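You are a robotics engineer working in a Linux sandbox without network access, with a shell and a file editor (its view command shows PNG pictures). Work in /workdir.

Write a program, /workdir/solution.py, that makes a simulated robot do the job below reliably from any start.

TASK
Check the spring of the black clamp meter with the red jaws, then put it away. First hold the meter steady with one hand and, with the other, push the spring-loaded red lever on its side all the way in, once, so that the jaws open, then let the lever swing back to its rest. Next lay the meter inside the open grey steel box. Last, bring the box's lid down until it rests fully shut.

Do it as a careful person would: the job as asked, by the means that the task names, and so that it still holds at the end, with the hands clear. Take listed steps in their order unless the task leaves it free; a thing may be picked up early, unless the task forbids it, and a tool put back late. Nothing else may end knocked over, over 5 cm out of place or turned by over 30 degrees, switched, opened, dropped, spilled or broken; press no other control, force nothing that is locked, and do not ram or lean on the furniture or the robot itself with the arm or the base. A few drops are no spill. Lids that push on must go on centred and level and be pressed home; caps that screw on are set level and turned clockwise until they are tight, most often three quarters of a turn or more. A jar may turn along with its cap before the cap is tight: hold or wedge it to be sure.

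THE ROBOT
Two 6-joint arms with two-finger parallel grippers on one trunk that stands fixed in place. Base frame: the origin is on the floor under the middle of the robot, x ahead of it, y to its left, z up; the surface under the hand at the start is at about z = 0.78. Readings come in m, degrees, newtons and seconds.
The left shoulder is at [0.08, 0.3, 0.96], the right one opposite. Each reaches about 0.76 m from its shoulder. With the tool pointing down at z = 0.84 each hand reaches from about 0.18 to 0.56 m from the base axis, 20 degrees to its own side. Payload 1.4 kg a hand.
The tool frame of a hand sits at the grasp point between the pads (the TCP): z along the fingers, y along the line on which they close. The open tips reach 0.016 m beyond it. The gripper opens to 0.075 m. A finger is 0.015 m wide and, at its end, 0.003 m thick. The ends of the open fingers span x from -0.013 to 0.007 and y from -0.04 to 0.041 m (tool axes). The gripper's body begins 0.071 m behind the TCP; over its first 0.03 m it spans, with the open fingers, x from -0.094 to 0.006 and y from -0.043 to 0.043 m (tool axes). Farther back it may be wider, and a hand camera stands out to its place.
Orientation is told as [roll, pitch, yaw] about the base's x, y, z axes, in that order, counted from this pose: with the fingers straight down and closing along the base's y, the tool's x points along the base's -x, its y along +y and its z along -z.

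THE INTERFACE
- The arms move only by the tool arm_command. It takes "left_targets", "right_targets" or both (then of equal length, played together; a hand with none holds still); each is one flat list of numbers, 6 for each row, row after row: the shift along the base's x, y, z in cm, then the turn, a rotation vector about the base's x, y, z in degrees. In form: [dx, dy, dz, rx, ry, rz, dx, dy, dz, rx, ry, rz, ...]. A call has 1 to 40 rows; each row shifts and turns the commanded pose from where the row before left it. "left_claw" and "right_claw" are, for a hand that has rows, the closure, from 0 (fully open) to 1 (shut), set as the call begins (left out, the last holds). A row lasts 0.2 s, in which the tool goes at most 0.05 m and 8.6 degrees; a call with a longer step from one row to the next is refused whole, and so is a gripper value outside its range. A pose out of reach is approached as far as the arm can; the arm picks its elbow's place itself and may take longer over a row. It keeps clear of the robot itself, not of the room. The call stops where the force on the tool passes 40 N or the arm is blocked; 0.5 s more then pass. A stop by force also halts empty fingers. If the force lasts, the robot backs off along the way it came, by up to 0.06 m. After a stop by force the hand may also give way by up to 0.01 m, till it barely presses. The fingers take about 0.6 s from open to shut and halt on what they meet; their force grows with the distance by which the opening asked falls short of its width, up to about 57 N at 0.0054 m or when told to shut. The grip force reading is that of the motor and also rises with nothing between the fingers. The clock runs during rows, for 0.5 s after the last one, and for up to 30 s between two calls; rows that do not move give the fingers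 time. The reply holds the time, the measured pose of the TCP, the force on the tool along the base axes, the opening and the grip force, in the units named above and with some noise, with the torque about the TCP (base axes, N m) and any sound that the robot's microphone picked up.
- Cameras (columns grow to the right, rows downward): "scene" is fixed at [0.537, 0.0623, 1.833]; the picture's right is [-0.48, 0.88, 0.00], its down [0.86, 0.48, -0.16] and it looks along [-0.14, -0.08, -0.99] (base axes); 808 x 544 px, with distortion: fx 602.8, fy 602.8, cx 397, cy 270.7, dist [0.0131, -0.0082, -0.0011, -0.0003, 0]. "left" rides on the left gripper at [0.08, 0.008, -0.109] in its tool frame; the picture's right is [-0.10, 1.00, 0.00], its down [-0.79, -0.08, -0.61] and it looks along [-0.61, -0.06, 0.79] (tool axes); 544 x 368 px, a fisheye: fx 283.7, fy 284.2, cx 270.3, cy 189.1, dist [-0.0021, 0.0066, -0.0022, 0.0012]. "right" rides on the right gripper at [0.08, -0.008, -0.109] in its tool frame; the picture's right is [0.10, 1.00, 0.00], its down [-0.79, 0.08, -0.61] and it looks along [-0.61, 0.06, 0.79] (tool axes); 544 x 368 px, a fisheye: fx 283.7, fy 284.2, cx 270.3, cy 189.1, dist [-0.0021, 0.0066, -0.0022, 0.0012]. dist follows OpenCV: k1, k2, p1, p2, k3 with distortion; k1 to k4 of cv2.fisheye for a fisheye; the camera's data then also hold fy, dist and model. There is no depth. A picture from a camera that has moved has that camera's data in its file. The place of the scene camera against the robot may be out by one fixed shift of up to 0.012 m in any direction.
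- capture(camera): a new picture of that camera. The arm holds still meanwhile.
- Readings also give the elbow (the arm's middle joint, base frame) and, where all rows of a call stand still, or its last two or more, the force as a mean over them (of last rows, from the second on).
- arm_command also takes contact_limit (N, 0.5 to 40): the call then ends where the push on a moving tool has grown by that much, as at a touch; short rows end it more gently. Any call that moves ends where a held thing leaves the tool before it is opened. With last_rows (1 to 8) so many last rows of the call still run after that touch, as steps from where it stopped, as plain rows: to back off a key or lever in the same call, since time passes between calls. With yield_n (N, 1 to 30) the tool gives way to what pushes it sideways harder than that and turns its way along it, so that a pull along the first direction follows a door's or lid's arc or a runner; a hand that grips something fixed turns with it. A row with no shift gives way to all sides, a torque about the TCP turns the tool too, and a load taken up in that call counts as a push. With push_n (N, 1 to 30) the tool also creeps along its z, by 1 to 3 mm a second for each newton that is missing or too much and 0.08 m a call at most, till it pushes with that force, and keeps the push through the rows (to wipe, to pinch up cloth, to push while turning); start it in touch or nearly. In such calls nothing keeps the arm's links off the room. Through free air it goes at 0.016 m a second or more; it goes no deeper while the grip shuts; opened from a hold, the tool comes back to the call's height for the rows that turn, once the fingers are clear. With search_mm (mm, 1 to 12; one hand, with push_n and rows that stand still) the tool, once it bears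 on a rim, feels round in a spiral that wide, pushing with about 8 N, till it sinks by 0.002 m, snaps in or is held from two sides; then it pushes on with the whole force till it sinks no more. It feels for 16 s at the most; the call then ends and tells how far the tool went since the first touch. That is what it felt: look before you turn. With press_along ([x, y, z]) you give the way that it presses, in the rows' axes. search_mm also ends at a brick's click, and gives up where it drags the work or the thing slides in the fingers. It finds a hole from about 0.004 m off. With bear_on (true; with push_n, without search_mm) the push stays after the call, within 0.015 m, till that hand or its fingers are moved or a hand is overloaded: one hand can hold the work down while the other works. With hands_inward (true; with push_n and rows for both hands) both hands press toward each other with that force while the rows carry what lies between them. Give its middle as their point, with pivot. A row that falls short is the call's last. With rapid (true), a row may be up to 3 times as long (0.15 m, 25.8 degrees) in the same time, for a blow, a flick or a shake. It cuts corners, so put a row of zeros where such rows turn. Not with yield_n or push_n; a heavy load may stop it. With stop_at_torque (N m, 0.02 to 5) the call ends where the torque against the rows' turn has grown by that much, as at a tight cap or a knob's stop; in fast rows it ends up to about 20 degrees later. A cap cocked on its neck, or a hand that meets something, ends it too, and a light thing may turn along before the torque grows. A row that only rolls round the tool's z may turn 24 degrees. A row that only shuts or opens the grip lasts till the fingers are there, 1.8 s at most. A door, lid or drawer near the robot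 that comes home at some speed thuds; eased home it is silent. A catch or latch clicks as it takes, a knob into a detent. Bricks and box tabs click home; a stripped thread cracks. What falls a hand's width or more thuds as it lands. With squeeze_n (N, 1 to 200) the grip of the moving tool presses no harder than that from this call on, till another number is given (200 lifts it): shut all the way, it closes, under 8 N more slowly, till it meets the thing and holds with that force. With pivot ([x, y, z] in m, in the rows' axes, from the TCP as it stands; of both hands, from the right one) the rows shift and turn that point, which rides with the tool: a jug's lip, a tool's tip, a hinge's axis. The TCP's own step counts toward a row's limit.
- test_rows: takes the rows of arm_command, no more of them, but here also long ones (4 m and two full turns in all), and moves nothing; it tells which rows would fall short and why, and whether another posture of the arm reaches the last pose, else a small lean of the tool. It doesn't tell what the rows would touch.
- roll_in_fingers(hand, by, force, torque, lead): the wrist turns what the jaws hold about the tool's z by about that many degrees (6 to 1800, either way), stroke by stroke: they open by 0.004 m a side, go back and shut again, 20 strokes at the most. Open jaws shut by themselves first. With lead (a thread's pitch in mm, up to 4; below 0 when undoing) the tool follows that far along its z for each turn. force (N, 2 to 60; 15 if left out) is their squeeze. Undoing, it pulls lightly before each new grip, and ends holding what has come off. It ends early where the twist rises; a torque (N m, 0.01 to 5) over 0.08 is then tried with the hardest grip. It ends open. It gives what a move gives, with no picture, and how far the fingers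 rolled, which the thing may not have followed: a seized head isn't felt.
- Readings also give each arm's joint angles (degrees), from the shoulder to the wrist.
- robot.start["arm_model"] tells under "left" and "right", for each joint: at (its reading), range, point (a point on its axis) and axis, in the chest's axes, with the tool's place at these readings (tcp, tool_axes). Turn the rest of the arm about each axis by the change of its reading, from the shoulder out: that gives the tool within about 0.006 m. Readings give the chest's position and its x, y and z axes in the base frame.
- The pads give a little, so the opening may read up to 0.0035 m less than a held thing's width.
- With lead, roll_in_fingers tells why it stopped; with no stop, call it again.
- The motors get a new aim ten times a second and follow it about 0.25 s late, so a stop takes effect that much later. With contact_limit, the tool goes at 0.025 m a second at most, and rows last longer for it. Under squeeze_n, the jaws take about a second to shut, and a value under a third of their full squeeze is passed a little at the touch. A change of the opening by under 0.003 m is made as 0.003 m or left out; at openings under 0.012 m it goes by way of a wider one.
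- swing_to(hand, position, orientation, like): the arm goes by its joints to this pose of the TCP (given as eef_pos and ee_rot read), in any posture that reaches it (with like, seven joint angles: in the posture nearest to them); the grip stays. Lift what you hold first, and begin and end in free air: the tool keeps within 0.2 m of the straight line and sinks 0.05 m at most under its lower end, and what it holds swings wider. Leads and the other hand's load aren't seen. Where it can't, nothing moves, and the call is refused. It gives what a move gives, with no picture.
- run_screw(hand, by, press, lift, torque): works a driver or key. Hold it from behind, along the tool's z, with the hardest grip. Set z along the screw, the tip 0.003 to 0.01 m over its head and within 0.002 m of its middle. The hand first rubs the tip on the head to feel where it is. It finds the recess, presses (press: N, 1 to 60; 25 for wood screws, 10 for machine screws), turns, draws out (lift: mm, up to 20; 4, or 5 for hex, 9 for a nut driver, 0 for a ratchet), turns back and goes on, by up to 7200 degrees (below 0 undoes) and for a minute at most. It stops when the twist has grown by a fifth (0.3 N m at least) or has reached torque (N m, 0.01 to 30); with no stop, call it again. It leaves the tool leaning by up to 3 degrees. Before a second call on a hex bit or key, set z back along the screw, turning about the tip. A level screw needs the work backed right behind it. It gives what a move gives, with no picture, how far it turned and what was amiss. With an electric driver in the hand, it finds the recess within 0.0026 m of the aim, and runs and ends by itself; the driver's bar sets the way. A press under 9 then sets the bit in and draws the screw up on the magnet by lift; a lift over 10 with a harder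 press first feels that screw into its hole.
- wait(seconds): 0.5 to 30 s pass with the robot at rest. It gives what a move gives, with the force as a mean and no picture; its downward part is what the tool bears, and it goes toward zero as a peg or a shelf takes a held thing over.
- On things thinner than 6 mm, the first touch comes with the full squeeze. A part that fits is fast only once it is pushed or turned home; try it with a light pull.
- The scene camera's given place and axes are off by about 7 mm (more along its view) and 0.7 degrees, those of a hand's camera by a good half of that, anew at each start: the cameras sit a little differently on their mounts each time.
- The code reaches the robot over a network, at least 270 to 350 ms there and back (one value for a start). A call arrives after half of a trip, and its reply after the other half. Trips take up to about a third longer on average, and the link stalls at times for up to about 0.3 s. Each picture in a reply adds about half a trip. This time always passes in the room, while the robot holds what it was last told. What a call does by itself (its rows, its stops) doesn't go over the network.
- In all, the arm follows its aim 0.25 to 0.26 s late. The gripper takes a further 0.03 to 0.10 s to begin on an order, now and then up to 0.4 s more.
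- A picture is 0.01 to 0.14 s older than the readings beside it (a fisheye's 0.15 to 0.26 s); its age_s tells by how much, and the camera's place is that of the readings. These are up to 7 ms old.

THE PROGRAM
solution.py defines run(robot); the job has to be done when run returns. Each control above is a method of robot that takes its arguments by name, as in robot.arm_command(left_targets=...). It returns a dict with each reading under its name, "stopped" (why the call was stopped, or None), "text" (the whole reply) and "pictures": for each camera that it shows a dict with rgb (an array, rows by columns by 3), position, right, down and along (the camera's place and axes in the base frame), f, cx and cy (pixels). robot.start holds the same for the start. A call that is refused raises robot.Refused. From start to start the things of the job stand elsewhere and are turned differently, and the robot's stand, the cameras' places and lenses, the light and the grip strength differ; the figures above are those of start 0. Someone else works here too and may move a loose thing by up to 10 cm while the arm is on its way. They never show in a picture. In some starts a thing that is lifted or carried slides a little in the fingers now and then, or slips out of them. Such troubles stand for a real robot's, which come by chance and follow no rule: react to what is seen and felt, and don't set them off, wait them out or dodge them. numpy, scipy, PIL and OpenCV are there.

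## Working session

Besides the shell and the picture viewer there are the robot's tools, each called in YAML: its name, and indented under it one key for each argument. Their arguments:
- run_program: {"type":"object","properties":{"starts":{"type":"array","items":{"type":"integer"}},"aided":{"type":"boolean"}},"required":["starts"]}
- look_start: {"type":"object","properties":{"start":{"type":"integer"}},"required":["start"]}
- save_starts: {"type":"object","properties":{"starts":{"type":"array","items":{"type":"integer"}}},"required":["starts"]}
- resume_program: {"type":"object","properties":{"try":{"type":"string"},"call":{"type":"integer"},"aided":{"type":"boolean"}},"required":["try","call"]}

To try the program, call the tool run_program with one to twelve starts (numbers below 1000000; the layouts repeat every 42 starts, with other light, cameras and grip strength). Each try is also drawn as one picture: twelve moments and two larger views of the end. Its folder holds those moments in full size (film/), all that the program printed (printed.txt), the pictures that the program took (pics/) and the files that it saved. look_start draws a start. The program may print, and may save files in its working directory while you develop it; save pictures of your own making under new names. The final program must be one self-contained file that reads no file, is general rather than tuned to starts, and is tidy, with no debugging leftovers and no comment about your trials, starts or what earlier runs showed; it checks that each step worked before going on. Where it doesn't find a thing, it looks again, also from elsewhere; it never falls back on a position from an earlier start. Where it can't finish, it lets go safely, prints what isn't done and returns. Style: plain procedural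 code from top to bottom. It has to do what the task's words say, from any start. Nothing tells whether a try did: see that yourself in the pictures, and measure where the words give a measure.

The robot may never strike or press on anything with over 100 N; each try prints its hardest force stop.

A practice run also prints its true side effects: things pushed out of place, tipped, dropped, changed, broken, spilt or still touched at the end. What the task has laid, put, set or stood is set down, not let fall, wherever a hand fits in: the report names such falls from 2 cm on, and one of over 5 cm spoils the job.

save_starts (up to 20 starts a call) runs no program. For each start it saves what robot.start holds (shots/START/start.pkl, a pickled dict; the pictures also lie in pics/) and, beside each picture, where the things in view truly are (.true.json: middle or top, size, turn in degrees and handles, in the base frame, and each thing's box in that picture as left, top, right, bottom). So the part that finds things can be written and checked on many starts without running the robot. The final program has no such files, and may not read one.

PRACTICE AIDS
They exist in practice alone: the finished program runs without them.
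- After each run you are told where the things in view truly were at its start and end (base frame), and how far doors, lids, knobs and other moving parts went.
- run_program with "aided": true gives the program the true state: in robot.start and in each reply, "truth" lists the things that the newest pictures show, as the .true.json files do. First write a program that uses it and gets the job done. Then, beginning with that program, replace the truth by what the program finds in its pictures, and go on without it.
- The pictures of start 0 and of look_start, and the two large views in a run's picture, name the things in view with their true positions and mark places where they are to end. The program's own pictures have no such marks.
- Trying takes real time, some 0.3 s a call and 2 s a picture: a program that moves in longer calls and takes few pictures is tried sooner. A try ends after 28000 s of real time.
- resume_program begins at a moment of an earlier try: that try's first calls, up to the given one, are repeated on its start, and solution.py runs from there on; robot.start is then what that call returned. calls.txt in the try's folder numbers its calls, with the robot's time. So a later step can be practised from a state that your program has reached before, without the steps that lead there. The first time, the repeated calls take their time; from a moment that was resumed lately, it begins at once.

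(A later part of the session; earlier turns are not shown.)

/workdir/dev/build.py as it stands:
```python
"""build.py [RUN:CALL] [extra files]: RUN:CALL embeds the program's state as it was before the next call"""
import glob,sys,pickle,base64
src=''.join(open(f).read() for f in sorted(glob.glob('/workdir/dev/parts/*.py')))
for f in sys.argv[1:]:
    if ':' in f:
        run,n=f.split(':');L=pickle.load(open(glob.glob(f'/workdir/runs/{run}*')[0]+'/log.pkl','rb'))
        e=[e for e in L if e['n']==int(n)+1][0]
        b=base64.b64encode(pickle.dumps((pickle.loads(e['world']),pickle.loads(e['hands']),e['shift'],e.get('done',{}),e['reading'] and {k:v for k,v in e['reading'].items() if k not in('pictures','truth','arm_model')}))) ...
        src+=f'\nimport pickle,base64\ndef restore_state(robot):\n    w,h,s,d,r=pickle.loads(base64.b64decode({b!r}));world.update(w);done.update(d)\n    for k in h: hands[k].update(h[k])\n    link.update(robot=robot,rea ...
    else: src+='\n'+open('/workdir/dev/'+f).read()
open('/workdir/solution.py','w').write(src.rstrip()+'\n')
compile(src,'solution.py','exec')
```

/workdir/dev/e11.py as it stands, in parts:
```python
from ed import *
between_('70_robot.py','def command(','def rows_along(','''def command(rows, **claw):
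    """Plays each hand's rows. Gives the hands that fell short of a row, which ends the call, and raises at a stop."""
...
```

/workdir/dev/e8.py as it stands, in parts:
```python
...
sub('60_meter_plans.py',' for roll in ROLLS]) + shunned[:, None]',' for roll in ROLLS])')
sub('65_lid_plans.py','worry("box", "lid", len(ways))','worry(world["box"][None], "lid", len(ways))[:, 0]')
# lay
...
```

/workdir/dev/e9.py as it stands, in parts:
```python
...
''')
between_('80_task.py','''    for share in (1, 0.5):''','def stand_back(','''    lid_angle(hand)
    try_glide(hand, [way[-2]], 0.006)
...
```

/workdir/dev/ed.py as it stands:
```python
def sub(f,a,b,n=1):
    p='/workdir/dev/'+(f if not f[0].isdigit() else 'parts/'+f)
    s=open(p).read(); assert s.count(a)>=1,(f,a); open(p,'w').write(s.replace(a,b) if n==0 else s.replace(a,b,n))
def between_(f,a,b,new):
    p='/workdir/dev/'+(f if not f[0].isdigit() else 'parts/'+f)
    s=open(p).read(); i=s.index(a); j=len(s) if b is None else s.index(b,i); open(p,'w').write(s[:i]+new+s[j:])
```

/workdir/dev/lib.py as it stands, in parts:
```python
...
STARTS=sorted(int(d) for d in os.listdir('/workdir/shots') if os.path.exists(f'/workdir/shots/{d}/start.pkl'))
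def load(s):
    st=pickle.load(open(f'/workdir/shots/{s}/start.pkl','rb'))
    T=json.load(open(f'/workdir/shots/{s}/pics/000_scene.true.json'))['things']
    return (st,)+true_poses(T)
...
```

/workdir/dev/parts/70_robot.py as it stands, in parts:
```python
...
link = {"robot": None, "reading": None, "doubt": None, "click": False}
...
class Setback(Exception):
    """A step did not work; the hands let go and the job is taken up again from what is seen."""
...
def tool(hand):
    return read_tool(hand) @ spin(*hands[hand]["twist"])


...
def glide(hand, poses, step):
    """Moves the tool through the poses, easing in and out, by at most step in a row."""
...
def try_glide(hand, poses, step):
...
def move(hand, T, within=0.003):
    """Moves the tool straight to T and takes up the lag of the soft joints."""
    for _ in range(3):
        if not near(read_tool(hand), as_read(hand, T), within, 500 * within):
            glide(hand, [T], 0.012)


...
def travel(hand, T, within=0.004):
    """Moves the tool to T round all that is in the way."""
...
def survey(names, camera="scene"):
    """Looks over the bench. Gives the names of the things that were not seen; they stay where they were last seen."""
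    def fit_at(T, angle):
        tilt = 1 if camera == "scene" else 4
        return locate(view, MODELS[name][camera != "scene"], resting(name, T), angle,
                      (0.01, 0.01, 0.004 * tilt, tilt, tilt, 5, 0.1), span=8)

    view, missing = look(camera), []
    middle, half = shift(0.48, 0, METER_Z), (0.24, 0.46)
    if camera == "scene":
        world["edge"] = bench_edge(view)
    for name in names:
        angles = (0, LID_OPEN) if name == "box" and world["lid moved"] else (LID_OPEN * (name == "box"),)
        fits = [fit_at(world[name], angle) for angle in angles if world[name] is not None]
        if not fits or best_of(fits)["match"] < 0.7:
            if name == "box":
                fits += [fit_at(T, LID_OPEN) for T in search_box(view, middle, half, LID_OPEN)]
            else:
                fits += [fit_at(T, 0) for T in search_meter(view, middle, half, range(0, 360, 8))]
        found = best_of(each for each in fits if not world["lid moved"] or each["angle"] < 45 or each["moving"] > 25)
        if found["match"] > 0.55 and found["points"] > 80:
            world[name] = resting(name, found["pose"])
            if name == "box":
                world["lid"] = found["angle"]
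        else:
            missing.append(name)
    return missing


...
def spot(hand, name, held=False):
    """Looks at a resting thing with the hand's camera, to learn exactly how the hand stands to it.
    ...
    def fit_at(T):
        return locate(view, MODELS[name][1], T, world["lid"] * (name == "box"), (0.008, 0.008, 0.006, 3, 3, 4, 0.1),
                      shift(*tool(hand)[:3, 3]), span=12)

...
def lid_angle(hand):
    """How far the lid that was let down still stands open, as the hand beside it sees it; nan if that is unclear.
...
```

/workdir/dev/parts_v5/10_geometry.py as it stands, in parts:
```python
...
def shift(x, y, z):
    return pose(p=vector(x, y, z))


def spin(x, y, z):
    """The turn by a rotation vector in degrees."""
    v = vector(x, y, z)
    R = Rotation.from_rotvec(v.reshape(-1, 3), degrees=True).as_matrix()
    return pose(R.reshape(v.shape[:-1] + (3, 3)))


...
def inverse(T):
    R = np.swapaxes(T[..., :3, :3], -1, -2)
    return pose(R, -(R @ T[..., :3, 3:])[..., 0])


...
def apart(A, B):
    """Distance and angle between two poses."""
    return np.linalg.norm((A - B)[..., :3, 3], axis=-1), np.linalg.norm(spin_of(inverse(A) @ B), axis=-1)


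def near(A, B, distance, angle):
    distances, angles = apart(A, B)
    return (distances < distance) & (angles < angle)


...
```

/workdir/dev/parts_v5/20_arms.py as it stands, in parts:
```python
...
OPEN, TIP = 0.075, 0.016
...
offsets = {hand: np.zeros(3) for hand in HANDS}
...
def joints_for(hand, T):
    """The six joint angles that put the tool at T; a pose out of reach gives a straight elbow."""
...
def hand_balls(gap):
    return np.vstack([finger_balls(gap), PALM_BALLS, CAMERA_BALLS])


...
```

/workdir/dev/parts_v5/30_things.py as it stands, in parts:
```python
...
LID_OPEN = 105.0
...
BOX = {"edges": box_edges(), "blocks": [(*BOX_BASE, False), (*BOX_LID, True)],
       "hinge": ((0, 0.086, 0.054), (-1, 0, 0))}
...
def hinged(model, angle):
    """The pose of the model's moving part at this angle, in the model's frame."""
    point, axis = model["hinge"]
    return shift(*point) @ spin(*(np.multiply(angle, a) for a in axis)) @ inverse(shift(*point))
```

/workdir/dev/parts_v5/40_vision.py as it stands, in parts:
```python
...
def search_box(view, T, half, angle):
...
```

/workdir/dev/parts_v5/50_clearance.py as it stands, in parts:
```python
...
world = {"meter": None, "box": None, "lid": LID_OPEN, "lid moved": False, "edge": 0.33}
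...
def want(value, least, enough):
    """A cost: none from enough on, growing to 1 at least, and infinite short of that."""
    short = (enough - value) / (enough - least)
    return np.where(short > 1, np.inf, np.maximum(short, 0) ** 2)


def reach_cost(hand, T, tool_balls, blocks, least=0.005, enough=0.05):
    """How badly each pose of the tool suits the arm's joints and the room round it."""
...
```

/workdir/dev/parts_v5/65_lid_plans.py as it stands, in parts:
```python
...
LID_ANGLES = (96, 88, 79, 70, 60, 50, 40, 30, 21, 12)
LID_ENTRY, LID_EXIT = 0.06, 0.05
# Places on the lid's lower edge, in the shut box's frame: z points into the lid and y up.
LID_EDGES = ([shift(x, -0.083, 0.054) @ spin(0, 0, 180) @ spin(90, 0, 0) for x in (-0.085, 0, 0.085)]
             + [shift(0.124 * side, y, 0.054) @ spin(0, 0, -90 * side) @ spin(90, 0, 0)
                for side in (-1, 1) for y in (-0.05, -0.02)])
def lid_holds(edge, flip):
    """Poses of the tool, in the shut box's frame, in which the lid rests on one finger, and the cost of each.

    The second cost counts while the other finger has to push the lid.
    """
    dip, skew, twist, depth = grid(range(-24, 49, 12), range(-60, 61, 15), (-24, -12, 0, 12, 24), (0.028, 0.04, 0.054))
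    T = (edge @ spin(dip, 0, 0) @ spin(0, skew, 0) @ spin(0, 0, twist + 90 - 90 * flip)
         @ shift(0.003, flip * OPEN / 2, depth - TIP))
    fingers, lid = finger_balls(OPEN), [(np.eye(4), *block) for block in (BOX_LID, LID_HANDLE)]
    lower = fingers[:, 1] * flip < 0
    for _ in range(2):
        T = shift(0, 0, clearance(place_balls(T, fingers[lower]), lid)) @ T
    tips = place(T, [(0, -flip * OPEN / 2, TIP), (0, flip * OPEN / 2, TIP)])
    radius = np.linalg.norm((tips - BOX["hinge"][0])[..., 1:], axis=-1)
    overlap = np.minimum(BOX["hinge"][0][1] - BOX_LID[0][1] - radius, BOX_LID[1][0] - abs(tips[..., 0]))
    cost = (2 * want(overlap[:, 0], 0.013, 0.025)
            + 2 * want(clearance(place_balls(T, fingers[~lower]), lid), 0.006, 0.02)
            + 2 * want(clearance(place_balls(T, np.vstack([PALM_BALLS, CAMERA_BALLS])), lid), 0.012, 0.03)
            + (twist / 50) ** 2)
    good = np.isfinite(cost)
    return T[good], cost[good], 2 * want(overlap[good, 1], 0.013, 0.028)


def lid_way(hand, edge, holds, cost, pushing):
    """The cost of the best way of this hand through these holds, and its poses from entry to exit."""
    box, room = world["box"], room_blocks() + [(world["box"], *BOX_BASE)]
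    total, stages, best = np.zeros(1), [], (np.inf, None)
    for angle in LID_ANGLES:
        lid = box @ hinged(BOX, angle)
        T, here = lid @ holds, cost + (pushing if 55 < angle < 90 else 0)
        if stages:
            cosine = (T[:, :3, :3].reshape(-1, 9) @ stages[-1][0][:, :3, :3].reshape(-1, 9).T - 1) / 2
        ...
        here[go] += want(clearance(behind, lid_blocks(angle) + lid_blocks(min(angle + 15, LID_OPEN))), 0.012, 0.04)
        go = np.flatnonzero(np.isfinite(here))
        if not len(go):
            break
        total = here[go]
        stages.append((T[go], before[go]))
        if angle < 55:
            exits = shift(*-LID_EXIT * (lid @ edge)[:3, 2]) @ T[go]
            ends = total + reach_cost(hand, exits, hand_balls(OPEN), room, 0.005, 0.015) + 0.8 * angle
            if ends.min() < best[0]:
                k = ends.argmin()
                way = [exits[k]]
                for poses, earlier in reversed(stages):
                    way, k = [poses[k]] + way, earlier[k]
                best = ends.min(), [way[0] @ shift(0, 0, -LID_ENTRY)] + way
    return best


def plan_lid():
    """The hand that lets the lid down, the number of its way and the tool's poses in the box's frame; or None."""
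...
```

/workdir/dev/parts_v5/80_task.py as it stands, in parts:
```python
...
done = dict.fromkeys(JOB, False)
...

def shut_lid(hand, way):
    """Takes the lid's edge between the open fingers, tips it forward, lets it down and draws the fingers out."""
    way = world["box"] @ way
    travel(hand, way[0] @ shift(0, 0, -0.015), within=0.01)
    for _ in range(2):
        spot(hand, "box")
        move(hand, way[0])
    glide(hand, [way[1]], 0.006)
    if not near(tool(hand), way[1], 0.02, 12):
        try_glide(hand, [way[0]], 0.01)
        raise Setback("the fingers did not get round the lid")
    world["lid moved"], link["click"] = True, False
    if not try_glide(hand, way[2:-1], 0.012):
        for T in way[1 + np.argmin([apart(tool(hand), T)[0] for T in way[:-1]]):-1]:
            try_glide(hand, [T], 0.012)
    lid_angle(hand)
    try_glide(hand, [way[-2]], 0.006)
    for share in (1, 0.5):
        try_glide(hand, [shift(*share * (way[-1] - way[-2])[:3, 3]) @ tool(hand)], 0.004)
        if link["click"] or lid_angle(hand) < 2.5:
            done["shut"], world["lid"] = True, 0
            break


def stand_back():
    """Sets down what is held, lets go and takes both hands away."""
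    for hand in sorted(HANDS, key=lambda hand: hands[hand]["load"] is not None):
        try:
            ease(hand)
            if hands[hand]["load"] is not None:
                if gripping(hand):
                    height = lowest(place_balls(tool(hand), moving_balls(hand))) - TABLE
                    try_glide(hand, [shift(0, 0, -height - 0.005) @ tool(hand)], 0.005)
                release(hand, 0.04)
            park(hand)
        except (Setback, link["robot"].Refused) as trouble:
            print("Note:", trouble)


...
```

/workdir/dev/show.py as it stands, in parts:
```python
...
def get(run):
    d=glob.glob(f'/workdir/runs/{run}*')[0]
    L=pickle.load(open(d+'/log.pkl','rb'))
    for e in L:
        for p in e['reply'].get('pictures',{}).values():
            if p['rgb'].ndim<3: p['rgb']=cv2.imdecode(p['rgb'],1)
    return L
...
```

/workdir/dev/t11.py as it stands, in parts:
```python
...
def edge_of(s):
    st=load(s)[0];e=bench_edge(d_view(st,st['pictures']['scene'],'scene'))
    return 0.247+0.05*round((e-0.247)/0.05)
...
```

resume_program:
  try: "040_start61"
  call: 154
  aided: true

```text
start 61: the program ran to its end; ended at 321 s after 5 calls; force stops 0; side effects: none; picture: runs/047_start61/film.png
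truly, at the start (base frame, m): clamp meter middle [0.467, -0.144, 0.795], turned 126.0 degrees; clamp meter jaw lever middle [0.462, -0.092, 0.795], turned to -0.0 degrees (shut 0.0, open 24.0); cash box top [0.502, 0.153, 0.784], turned -101.0 degrees; cash box lid middle [0.63, 0.128, 0.914], turned to 105.0 degrees (shut 0.0, open 105.0); cash box middle [0.502, 0.153, 0.806], turned -101.0 degrees; bit case latch middle [0.692, -0.461, 0.825], turned to -0.0 degrees (shut 0.0, open 100.0); bit case lid middle [0.814, -0.447, 0.835], turned to -0.0 degrees (shut 0.0, open 100.0)
truly, at the end (base frame, m): clamp meter middle [0.497, 0.111, 0.799], turned 65.0 degrees; cash box lid middle [0.481, 0.123, 0.856], turned to -0.0 degrees (shut 0.0, open 105.0); cash box middle [0.484, 0.123, 0.806], turned -94.0 degrees; tag string middle [0.873, 0.027, 0.978]
truly, parts that move: clamp meter jaw lever turns from 0 (shut) to 24 (open) degrees: -0 at the start, -0 to -0 on the way, -0 at the end; cash box lid turns from 0 (shut) to 105 (open) degrees: 105 at the start, -0 to 105 on the way, -0 at the end; bit case latch turns from 0 (shut) to 100 (open) degrees: -0 at the start, -0 to -0 on the way, -0 at the end; bit case lid turns from 0 (shut) to 100 (open) degrees: -0 at the start, -0 to -0 on the way, -0 at the end; inner red case latch turns from 0 (shut) to 110 (open) degrees: 0 at the start, 0 to 0 on the way, 0 at the end
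start box ([0.489, 0.131, 0.806], -95.0) lid ([0.493, 0.131, 0.873], 11.4) F [4.0, 7.0, -5.3] [0.4452, 0.0066, 0.8836] False
z axis -0.1966423853430976 -0.1966423853430976
lift box ([0.484, 0.123, 0.806], -94.0) lid ([0.493, 0.122, 0.883], 18.4) F [4.6, 5.2, -6.1] [0.4458, -0.0034, 0.9028] False
out box ([0.484, 0.123, 0.806], -94.0) lid ([0.481, 0.123, 0.856], -0.0) F [1.0, 1.5, -1.3] [0.4415, -0.0203, 0.9098] True
```

```bash
cd /workdir/dev; python - <<'E'
from ed import *
sub('65_lid_plans.py','LID_ENTRY, LID_EXIT = 0.06, 0.05','LID_ENTRY, LID_EXIT = 0.06, 0.045')
sub('65_lid_plans.py','''    The second cost counts while the other finger has to push the lid.
''','''    The second cost counts while the other finger has to push the lid. The third counts where the finger is drawn out:
    a lid that rests on the finger's slanted back edge may catch on it.
''')
sub('65_lid_plans.py','''    return T[good], cost[good], 2 * want(overlap[good, 1], 0.013, 0.028)
''','''    return T[good], cost[good], 2 * want(overlap[good, 1], 0.013, 0.028), np.maximum(-flip * twist[good], 0) / 4
''')
sub('65_lid_plans.py','def lid_way(hand, edge, holds, cost, pushing):','def lid_way(hand, edge, holds, cost, pushing, leaving):')
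sub('65_lid_plans.py','''            ends = total + reach_cost(hand, exits, hand_balls(OPEN), room, 0.005, 0.015) + 0.8 * angle
''','''            ends = total + leaving[go] + reach_cost(hand, exits, hand_balls(OPEN), room, 0.005, 0.015) + 0.8 * angle
''')
between_('80_task.py','''def shut_lid(hand, way):''','''def stand_back():''','''def draw_out(hand, out):
    """Draws the finger from under the lid by this shift. While the lid stays on it, its tip and heel are let down."""
    lower = -np.sign(tool(hand)[2, 1])
    tip = shift(0, lower * OPEN / 2, TIP)
    for share, turn in ((1, 0), (0.25, -12 * lower), (0.4, -6 * lower)):
        try_glide(hand, [shift(*share * out) @ tool(hand) @ tip @ spin(turn / 2, 0, turn) @ inverse(tip)], 0.004)
        if link["click"] or lid_angle(hand) < 2.5:
            done["shut"], world["lid"] = True, 0
            break


def shut_lid(hand, way):
    """Takes the lid's edge between the open fingers, tips it forward, lets it down and draws the fingers out."""
    way = world["box"] @ way
    travel(hand, way[0] @ shift(0, 0, -0.015), within=0.01)
    for _ in range(2):
        spot(hand, "box")
        move(hand, way[0])
    glide(hand, [way[1]], 0.006)
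    if not near(tool(hand), way[1], 0.02, 12):
        try_glide(hand, [way[0]], 0.01)
        raise Setback("the fingers did not get round the lid")
    world["lid moved"], link["click"] = True, False
    if not try_glide(hand, way[2:-1], 0.012):
        for T in way[1 + np.argmin([apart(tool(hand), T)[0] for T in way[:-1]]):-1]:
            try_glide(hand, [T], 0.012)
    lid_angle(hand)
    try_glide(hand, [way[-2]], 0.006)
    draw_out(hand, (way[-1] - way[-2])[:3, 3])


''')
sub('70_robot.py','''                fits += [fit_at(T, LID_OPEN) for T in search_box(view, middle, half, LID_OPEN)]
''','''                fits += [fit_at(T, angle) for angle in angles for T in search_box(view, middle, half, angle)]
''')
E
cat lib.py | head -40; cat t11.py; grep -l plan_lid t*.py
```

```text
import glob,os,pickle,json,warnings,time
warnings.simplefilter('ignore')
for f in sorted(glob.glob('/workdir/dev/parts/*.py')): exec(compile(open(f).read(),f,'exec'))
np.set_printoptions(precision=4,suppress=True,linewidth=170)
STARTS=sorted(int(d) for d in os.listdir('/workdir/shots') if os.path.exists(f'/workdir/shots/{d}/start.pkl'))
def load(s):
    st=pickle.load(open(f'/workdir/shots/{s}/start.pkl','rb'))
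    T=json.load(open(f'/workdir/shots/{s}/pics/000_scene.true.json'))['things']
    return (st,)+true_poses(T)
def true_poses(T):
    m=[t for t in T if t['name']=='clamp meter'];b=[t for t in T if t['name']=='cash box' and 'centre' in t]
    return (shift(*m[0]['centre'])@spin(0,0,m[0]['yaw']) if m else None),(shift(*b[0]['centre'][:2],TABLE)@spin(0,0,b[0]['yaw']) if b else None)
def d_tool(r,h): return pose(Rotation.from_euler('xyz',r[h+'_ee_rot'],degrees=True).as_matrix(),r[h+'_eef_pos'])@DOWN
def d_cam(p): return pose(Rotation.from_matrix(np.array([p['right'],p['down'],p['along']]).T).as_matrix(),p['position'])
def d_view(r,pic,cam,cov=True):
    B=[]
    for h in SIDE:
        q=np.delete(r[h+'_joint angles'],2);g=r[h+'_finger_gap']
        if h==cam:
            if cov: B.append(place_balls(d_tool(r,h),np.vstack([finger_balls(g),PALM_BALLS]))+[0,0,0,0.004])
        else: B.append(body_balls(h,q,hand_balls(g))+[0,0,0,0.012])
    return make_view(pic,d_cam(pic),np.vstack(B))
def draw(view,items,sc=1,mask=True):
    im=view['rgb'][:,:,::-1].copy()
    if mask: im[view['reach']<FAR]=im[view['reach']<FAR]*0.7+np.array([60,0,0])
    im=cv2.resize(im,None,fx=sc,fy=sc,interpolation=cv2.INTER_CUBIC)
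    for model,T,a,col in items:
        p,mv,c,n,_=outline(view,model,T,a)
        for u,v in project(view,place(inverse(view['camera'])@T,posed(model,p,mv,a))):
            cv2.circle(im,(int((u+.5)*sc*8-4),int((v+.5)*sc*8-4)),8,col,-1,cv2.LINE_AA,3)
    return im
def sheet(ims,cols,path='/workdir/view/c1.png'):
    ims=list(ims)
    while len(ims)%cols: ims.append(np.zeros_like(ims[0]))
    cv2.imwrite(path,np.vstack([np.hstack(ims[i:i+cols]) for i in range(0,len(ims),cols)]))
def err(A,B): return np.round(np.r_[(A[:3,3]-B[:3,3])*1000,spin_of(A@inverse(B))],1)
def d_mount(r,pic,h):
    v=make_view(pic,d_cam(pic),np.zeros((0,4)));tool=d_tool(r,h);m=fingers_model(r[h+'_finger_gap'])
    g=locate(v,m,tool,0,(.003,.003,.006,.2,.2,.2,.1),v['camera'],8)
    return inverse(g['pose'])@v['camera'],g['match']
from lib import *
import sys
def edge_of(s):
    st=load(s)[0];e=bench_edge(d_view(st,st['pictures']['scene'],'scene'))
    return 0.247+0.05*round((e-0.247)/0.05)
def edge_old(s):
    T=json.load(open(f'/workdir/shots/{s}/pics/000_left.true.json'))['things']+json.load(open(f'/workdir/shots/{s}/pics/000_right.true.json'))['things']+json.load(open(f'/workdir/shots/{s}/pics/000_scene.true.json'))['things']
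    c=[t['centre'][0] for t in T if t['name']=='wooden bit case']
    return c[0]-0.48 if c else 0.33
if __name__=='__main__':
  for s in [int(a) for a in sys.argv[1:]] or STARTS:
    st,M,B=load(s)
    if M is None: print(s,'no meter');continue
    world.update(meter=M,box=B,edge=edge_of(s));checked=False;out=[];t=time.time()
    for n in range(7):
        step=next_step(checked)
        if step is None: out.append('NONE');break
        if step[0]=='check':
            checked=True;out.append('check %s g%d p%d'%(step[1][0],*step[2:]))
        else:
            world['meter']=P=step[4];boxed=in_box(P)
            if boxed: P=inverse(B)@P
            out.append('%s g%d~%d %s(%.2f %.2f %d %d)'%(step[1][0],step[2],step[3],'BOX' if boxed else '',P[0,3],P[1,3],yaw_of(P),tilt_of(P)))
            if boxed: break
    print(s,'e%.2f M(%.2f %.2f %d) B(%.2f %.2f %d)'%(world['edge'],M[0,3],M[1,3],yaw_of(M),B[0,3],B[1,3],yaw_of(B)),' | '.join(out),'%.0fs'%(time.time()-t),flush=True)
t20.py
t41.py
t48.py
```

```bash
cd /workdir/dev; cat > t54.py <<'E'
from t11 import *
from multiprocessing import Pool
def one(s):
    st,M,B=load(s)
    world.update(meter=M,box=B,edge=edge_of(s));out=[]
    global lid_holds
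    base=lid_holds
    for k in (0,1):
        lid_holds=lambda e,f:(lambda r:r[:3]+(r[3]*k,))(base(e,f))
        p=plan_lid()
        if p is None: out.append('NONE');continue
        h,n,w=p;T=w[-2];sg=-np.sign(T[2,1]);a=LID_ANGLES[len(w)-3]
        e=hinged(BOX,a)@LID_EDGES[n//2]
        nn=-sg*T[:3,1]
        heel=np.degrees(np.arcsin(nn@e[:3,0]))*np.sign(e[:3,0]@T[:3,0])
        out.append('%s %2d end %d heel-up %3d dip %3d'%(h[0],n,a,heel,np.degrees(np.arcsin(nn@e[:3,2]))))
    lid_holds=base
    return '%d '%s+' | '.join(out)
if __name__=='__main__':
    with Pool(os.cpu_count()) as P: print('\n'.join(P.map(one,[s for s in STARTS if s<42])))
E
nproc; OMP_NUM_THREADS=1 python t54.py
```

```text
2
0 r  7 end 12 heel-up   0 dip  24 | r  7 end 12 heel-up   0 dip  24
2 l  1 end 12 heel-up   0 dip  36 | l  1 end 12 heel-up   0 dip  36
3 l  7 end 12 heel-up   0 dip  23 | l  7 end 12 heel-up   0 dip  23
4 l  4 end 12 heel-up   0 dip  23 | l  4 end 12 heel-up   0 dip  23
5 r  7 end 12 heel-up   0 dip  11 | r  7 end 12 heel-up   0 dip  11
6 l  1 end 12 heel-up   0 dip  24 | l  1 end 12 heel-up   0 dip  24
7 l  7 end 12 heel-up   0 dip  11 | l  7 end 12 heel-up   0 dip  11
8 l 10 end 12 heel-up   0 dip  11 | l 10 end 12 heel-up   0 dip  11
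9 r  7 end 12 heel-up   0 dip  11 | r  7 end 12 heel-up   0 dip  11
10 r 10 end 12 heel-up   0 dip  12 | r 10 end 12 heel-up   0 dip  12
11 r 12 end 12 heel-up   0 dip  11 | r 12 end 12 heel-up   0 dip  11
12 r 10 end 12 heel-up   0 dip  12 | r 10 end 12 heel-up   0 dip  12
13 r 10 end 12 heel-up   0 dip  11 | r 10 end 12 heel-up   0 dip  11
14 l  1 end 12 heel-up   0 dip  35 | l  1 end 12 heel-up   0 dip  35
15 l  4 end 12 heel-up   0 dip  24 | l  4 end 12 heel-up   0 dip  24
16 r  7 end 12 heel-up   0 dip  11 | r  7 end 12 heel-up   0 dip  11
17 r  7 end 12 heel-up   0 dip  11 | r  7 end 12 heel-up   0 dip  11
18 r  7 end 12 heel-up   0 dip  24 | r  7 end 12 heel-up   0 dip  24
19 r 10 end 12 heel-up   0 dip  11 | r 10 end 12 heel-up   0 dip  11
20 r 10 end 12 heel-up   0 dip  11 | r 10 end 12 heel-up   0 dip  11
21 r 10 end 12 heel-up   0 dip  12 | r 10 end 12 heel-up   0 dip  12
22 r  9 end 12 heel-up   0 dip  11 | r  9 end 12 heel-up   0 dip  11
23 l  5 end 12 heel-up   0 dip  23 | l  5 end 12 heel-up   0 dip  23
24 l  4 end 12 heel-up   0 dip  23 | l  4 end 12 heel-up   0 dip  23
25 l 10 end 12 heel-up   0 dip  12 | l 10 end 12 heel-up   0 dip  12
26 r 12 end 12 heel-up   0 dip  12 | r 12 end 12 heel-up   0 dip  12
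27 l  7 end 12 heel-up   0 dip  12 | l  7 end 12 heel-up   0 dip  12
28 l 10 end 12 heel-up   0 dip  11 | l 10 end 12 heel-up   0 dip  11
29 l  1 end 12 heel-up   0 dip  23 | l  1 end 12 heel-up   0 dip  23
30 l  1 end 12 heel-up   0 dip  24 | l  1 end 12 heel-up   0 dip  24
31 r 10 end 12 heel-up   0 dip  11 | r 10 end 12 heel-up   0 dip  11
32 r  7 end 12 heel-up   0 dip  11 | r  7 end 12 heel-up   0 dip  11
33 r 10 end 12 heel-up   0 dip  12 | r 10 end 12 heel-up   0 dip  12
34 l  1 end 12 heel-up   0 dip  24 | l  1 end 12 heel-up   0 dip  24
35 r 10 end 12 heel-up   0 dip  11 | r 10 end 12 heel-up   0 dip  11
36 r 10 end 12 heel-up   0 dip  11 | r 10 end 12 heel-up   0 dip  11
37 l  1 end 12 heel-up   0 dip  24 | l  1 end 12 heel-up   0 dip  24
38 r 10 end 12 heel-up   0 dip  12 | r 10 end 12 heel-up   0 dip  12
39 r  1 end 12 heel-up   0 dip  23 | r  1 end 12 heel-up   0 dip  23
```

```bash
cd /workdir/dev; cat > t55.py <<'E'
from show import *
np.set_printoptions(precision=1,suppress=True,linewidth=200)
for run in sys.argv[1:]:
    L=pickle.load(open(f'../runs/{run}/log.pkl','rb'))
    tr=open(f'../runs/{run}/trace.txt').read()
    n=int(re.findall(r"== lid .*\n(\d+)",tr)[-1])
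    e=L[n-1];world.update(pickle.loads(e['world']));offsets.update(e['shift'])
    base=lid_holds
    for k in (0,1):
        lid_holds=lambda e,f:(lambda r:r[:3]+(r[3]*k,))(base(e,f))
        h,n,w=plan_lid();T=w[-2];sg=-np.sign(T[2,1]);a=LID_ANGLES[len(w)-3]
        ee=hinged(BOX,a)@LID_EDGES[n//2]
        nn=-sg*T[:3,1]
        heel=np.degrees(np.arcsin(nn@ee[:3,0]))*np.sign(ee[:3,0]@T[:3,0])
        print(run,k,'%s %2d end %d heel-up %3d dip %3d'%(h[0],n,a,heel,np.degrees(np.arcsin(nn@ee[:3,2]))),joints_for(h,world['box']@T))
    lid_holds=base
    ks=[i for i,e in enumerate(L) if e['name']=='capture' and e['kw']['camera']==h and e['truth'].get('lid',105)<60]
    print('   actual',np.delete(L[ks[0]+1]['reply'][h+'_joint angles'],2),'twist',pickle.loads(L[ks[0]+1]['hands'])[h]['twist'])
E
python t55.py 040_start61 039_start10 039_start12 038_start35 039_start18
```

```text
040_start61 0 r 10 end 12 heel-up   0 dip  12 [ 37.7  34.1 128.7 -56.3  61.8 -89.2]
040_start61 1 r 10 end 12 heel-up   0 dip  12 [ 37.7  34.1 128.7 -56.3  61.8 -89.2]
   actual [ 31.7  44.7 127.  -76.1  43.7 -64.6] twist [-9.8 -0.3 -4.9]
039_start10 0 r 10 end 12 heel-up   0 dip  11 [ 54.1  34.3 127.6 -56.4  69.  -86.9]
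039_start10 1 r 10 end 12 heel-up   0 dip  11 [ 54.1  34.3 127.6 -56.4  69.  -86.9]
   actual [ 47.5  37.1 125.7 -57.5  50.2 -76.6] twist [-2.4 -0.4  1.4]
039_start12 0 r 10 end 12 heel-up   0 dip  11 [ 46.2  30.1 136.8 -59.8  58.1 -90.4]
039_start12 1 r 10 end 12 heel-up   0 dip  11 [ 46.2  30.1 136.8 -59.8  58.1 -90.4]
   actual [ 39.9  36.7 135.5 -70.   39.5 -71.4] twist [-6.5 -0.8 -2.6]
038_start35 0 r 10 end 12 heel-up   0 dip  11 [ 32.1  46.4 103.8 -42.3  41.7 -91.2]
038_start35 1 r 10 end 12 heel-up   0 dip  11 [ 32.1  46.4 103.8 -42.3  41.7 -91.2]
   actual [ 31.3  47.7 101.6 -38.5  42.5 -79.9] twist [-1.1 -0.6  1.3]
039_start18 0 r  7 end 12 heel-up   0 dip  23 [ 23.4  59.5  68.2 -11.3  47.9  52.8]
039_start18 1 r  7 end 12 heel-up   0 dip  23 [ 23.4  59.5  68.2 -11.3  47.9  52.8]
   actual [21.2 64.9 60.1 -8.  31.6 38.5] twist [-2.8  3.7  4.7]
```

```bash
cd /workdir/dev; python build.py debug.py; awk 'length>120' parts/*
```

```text
(no output)
```

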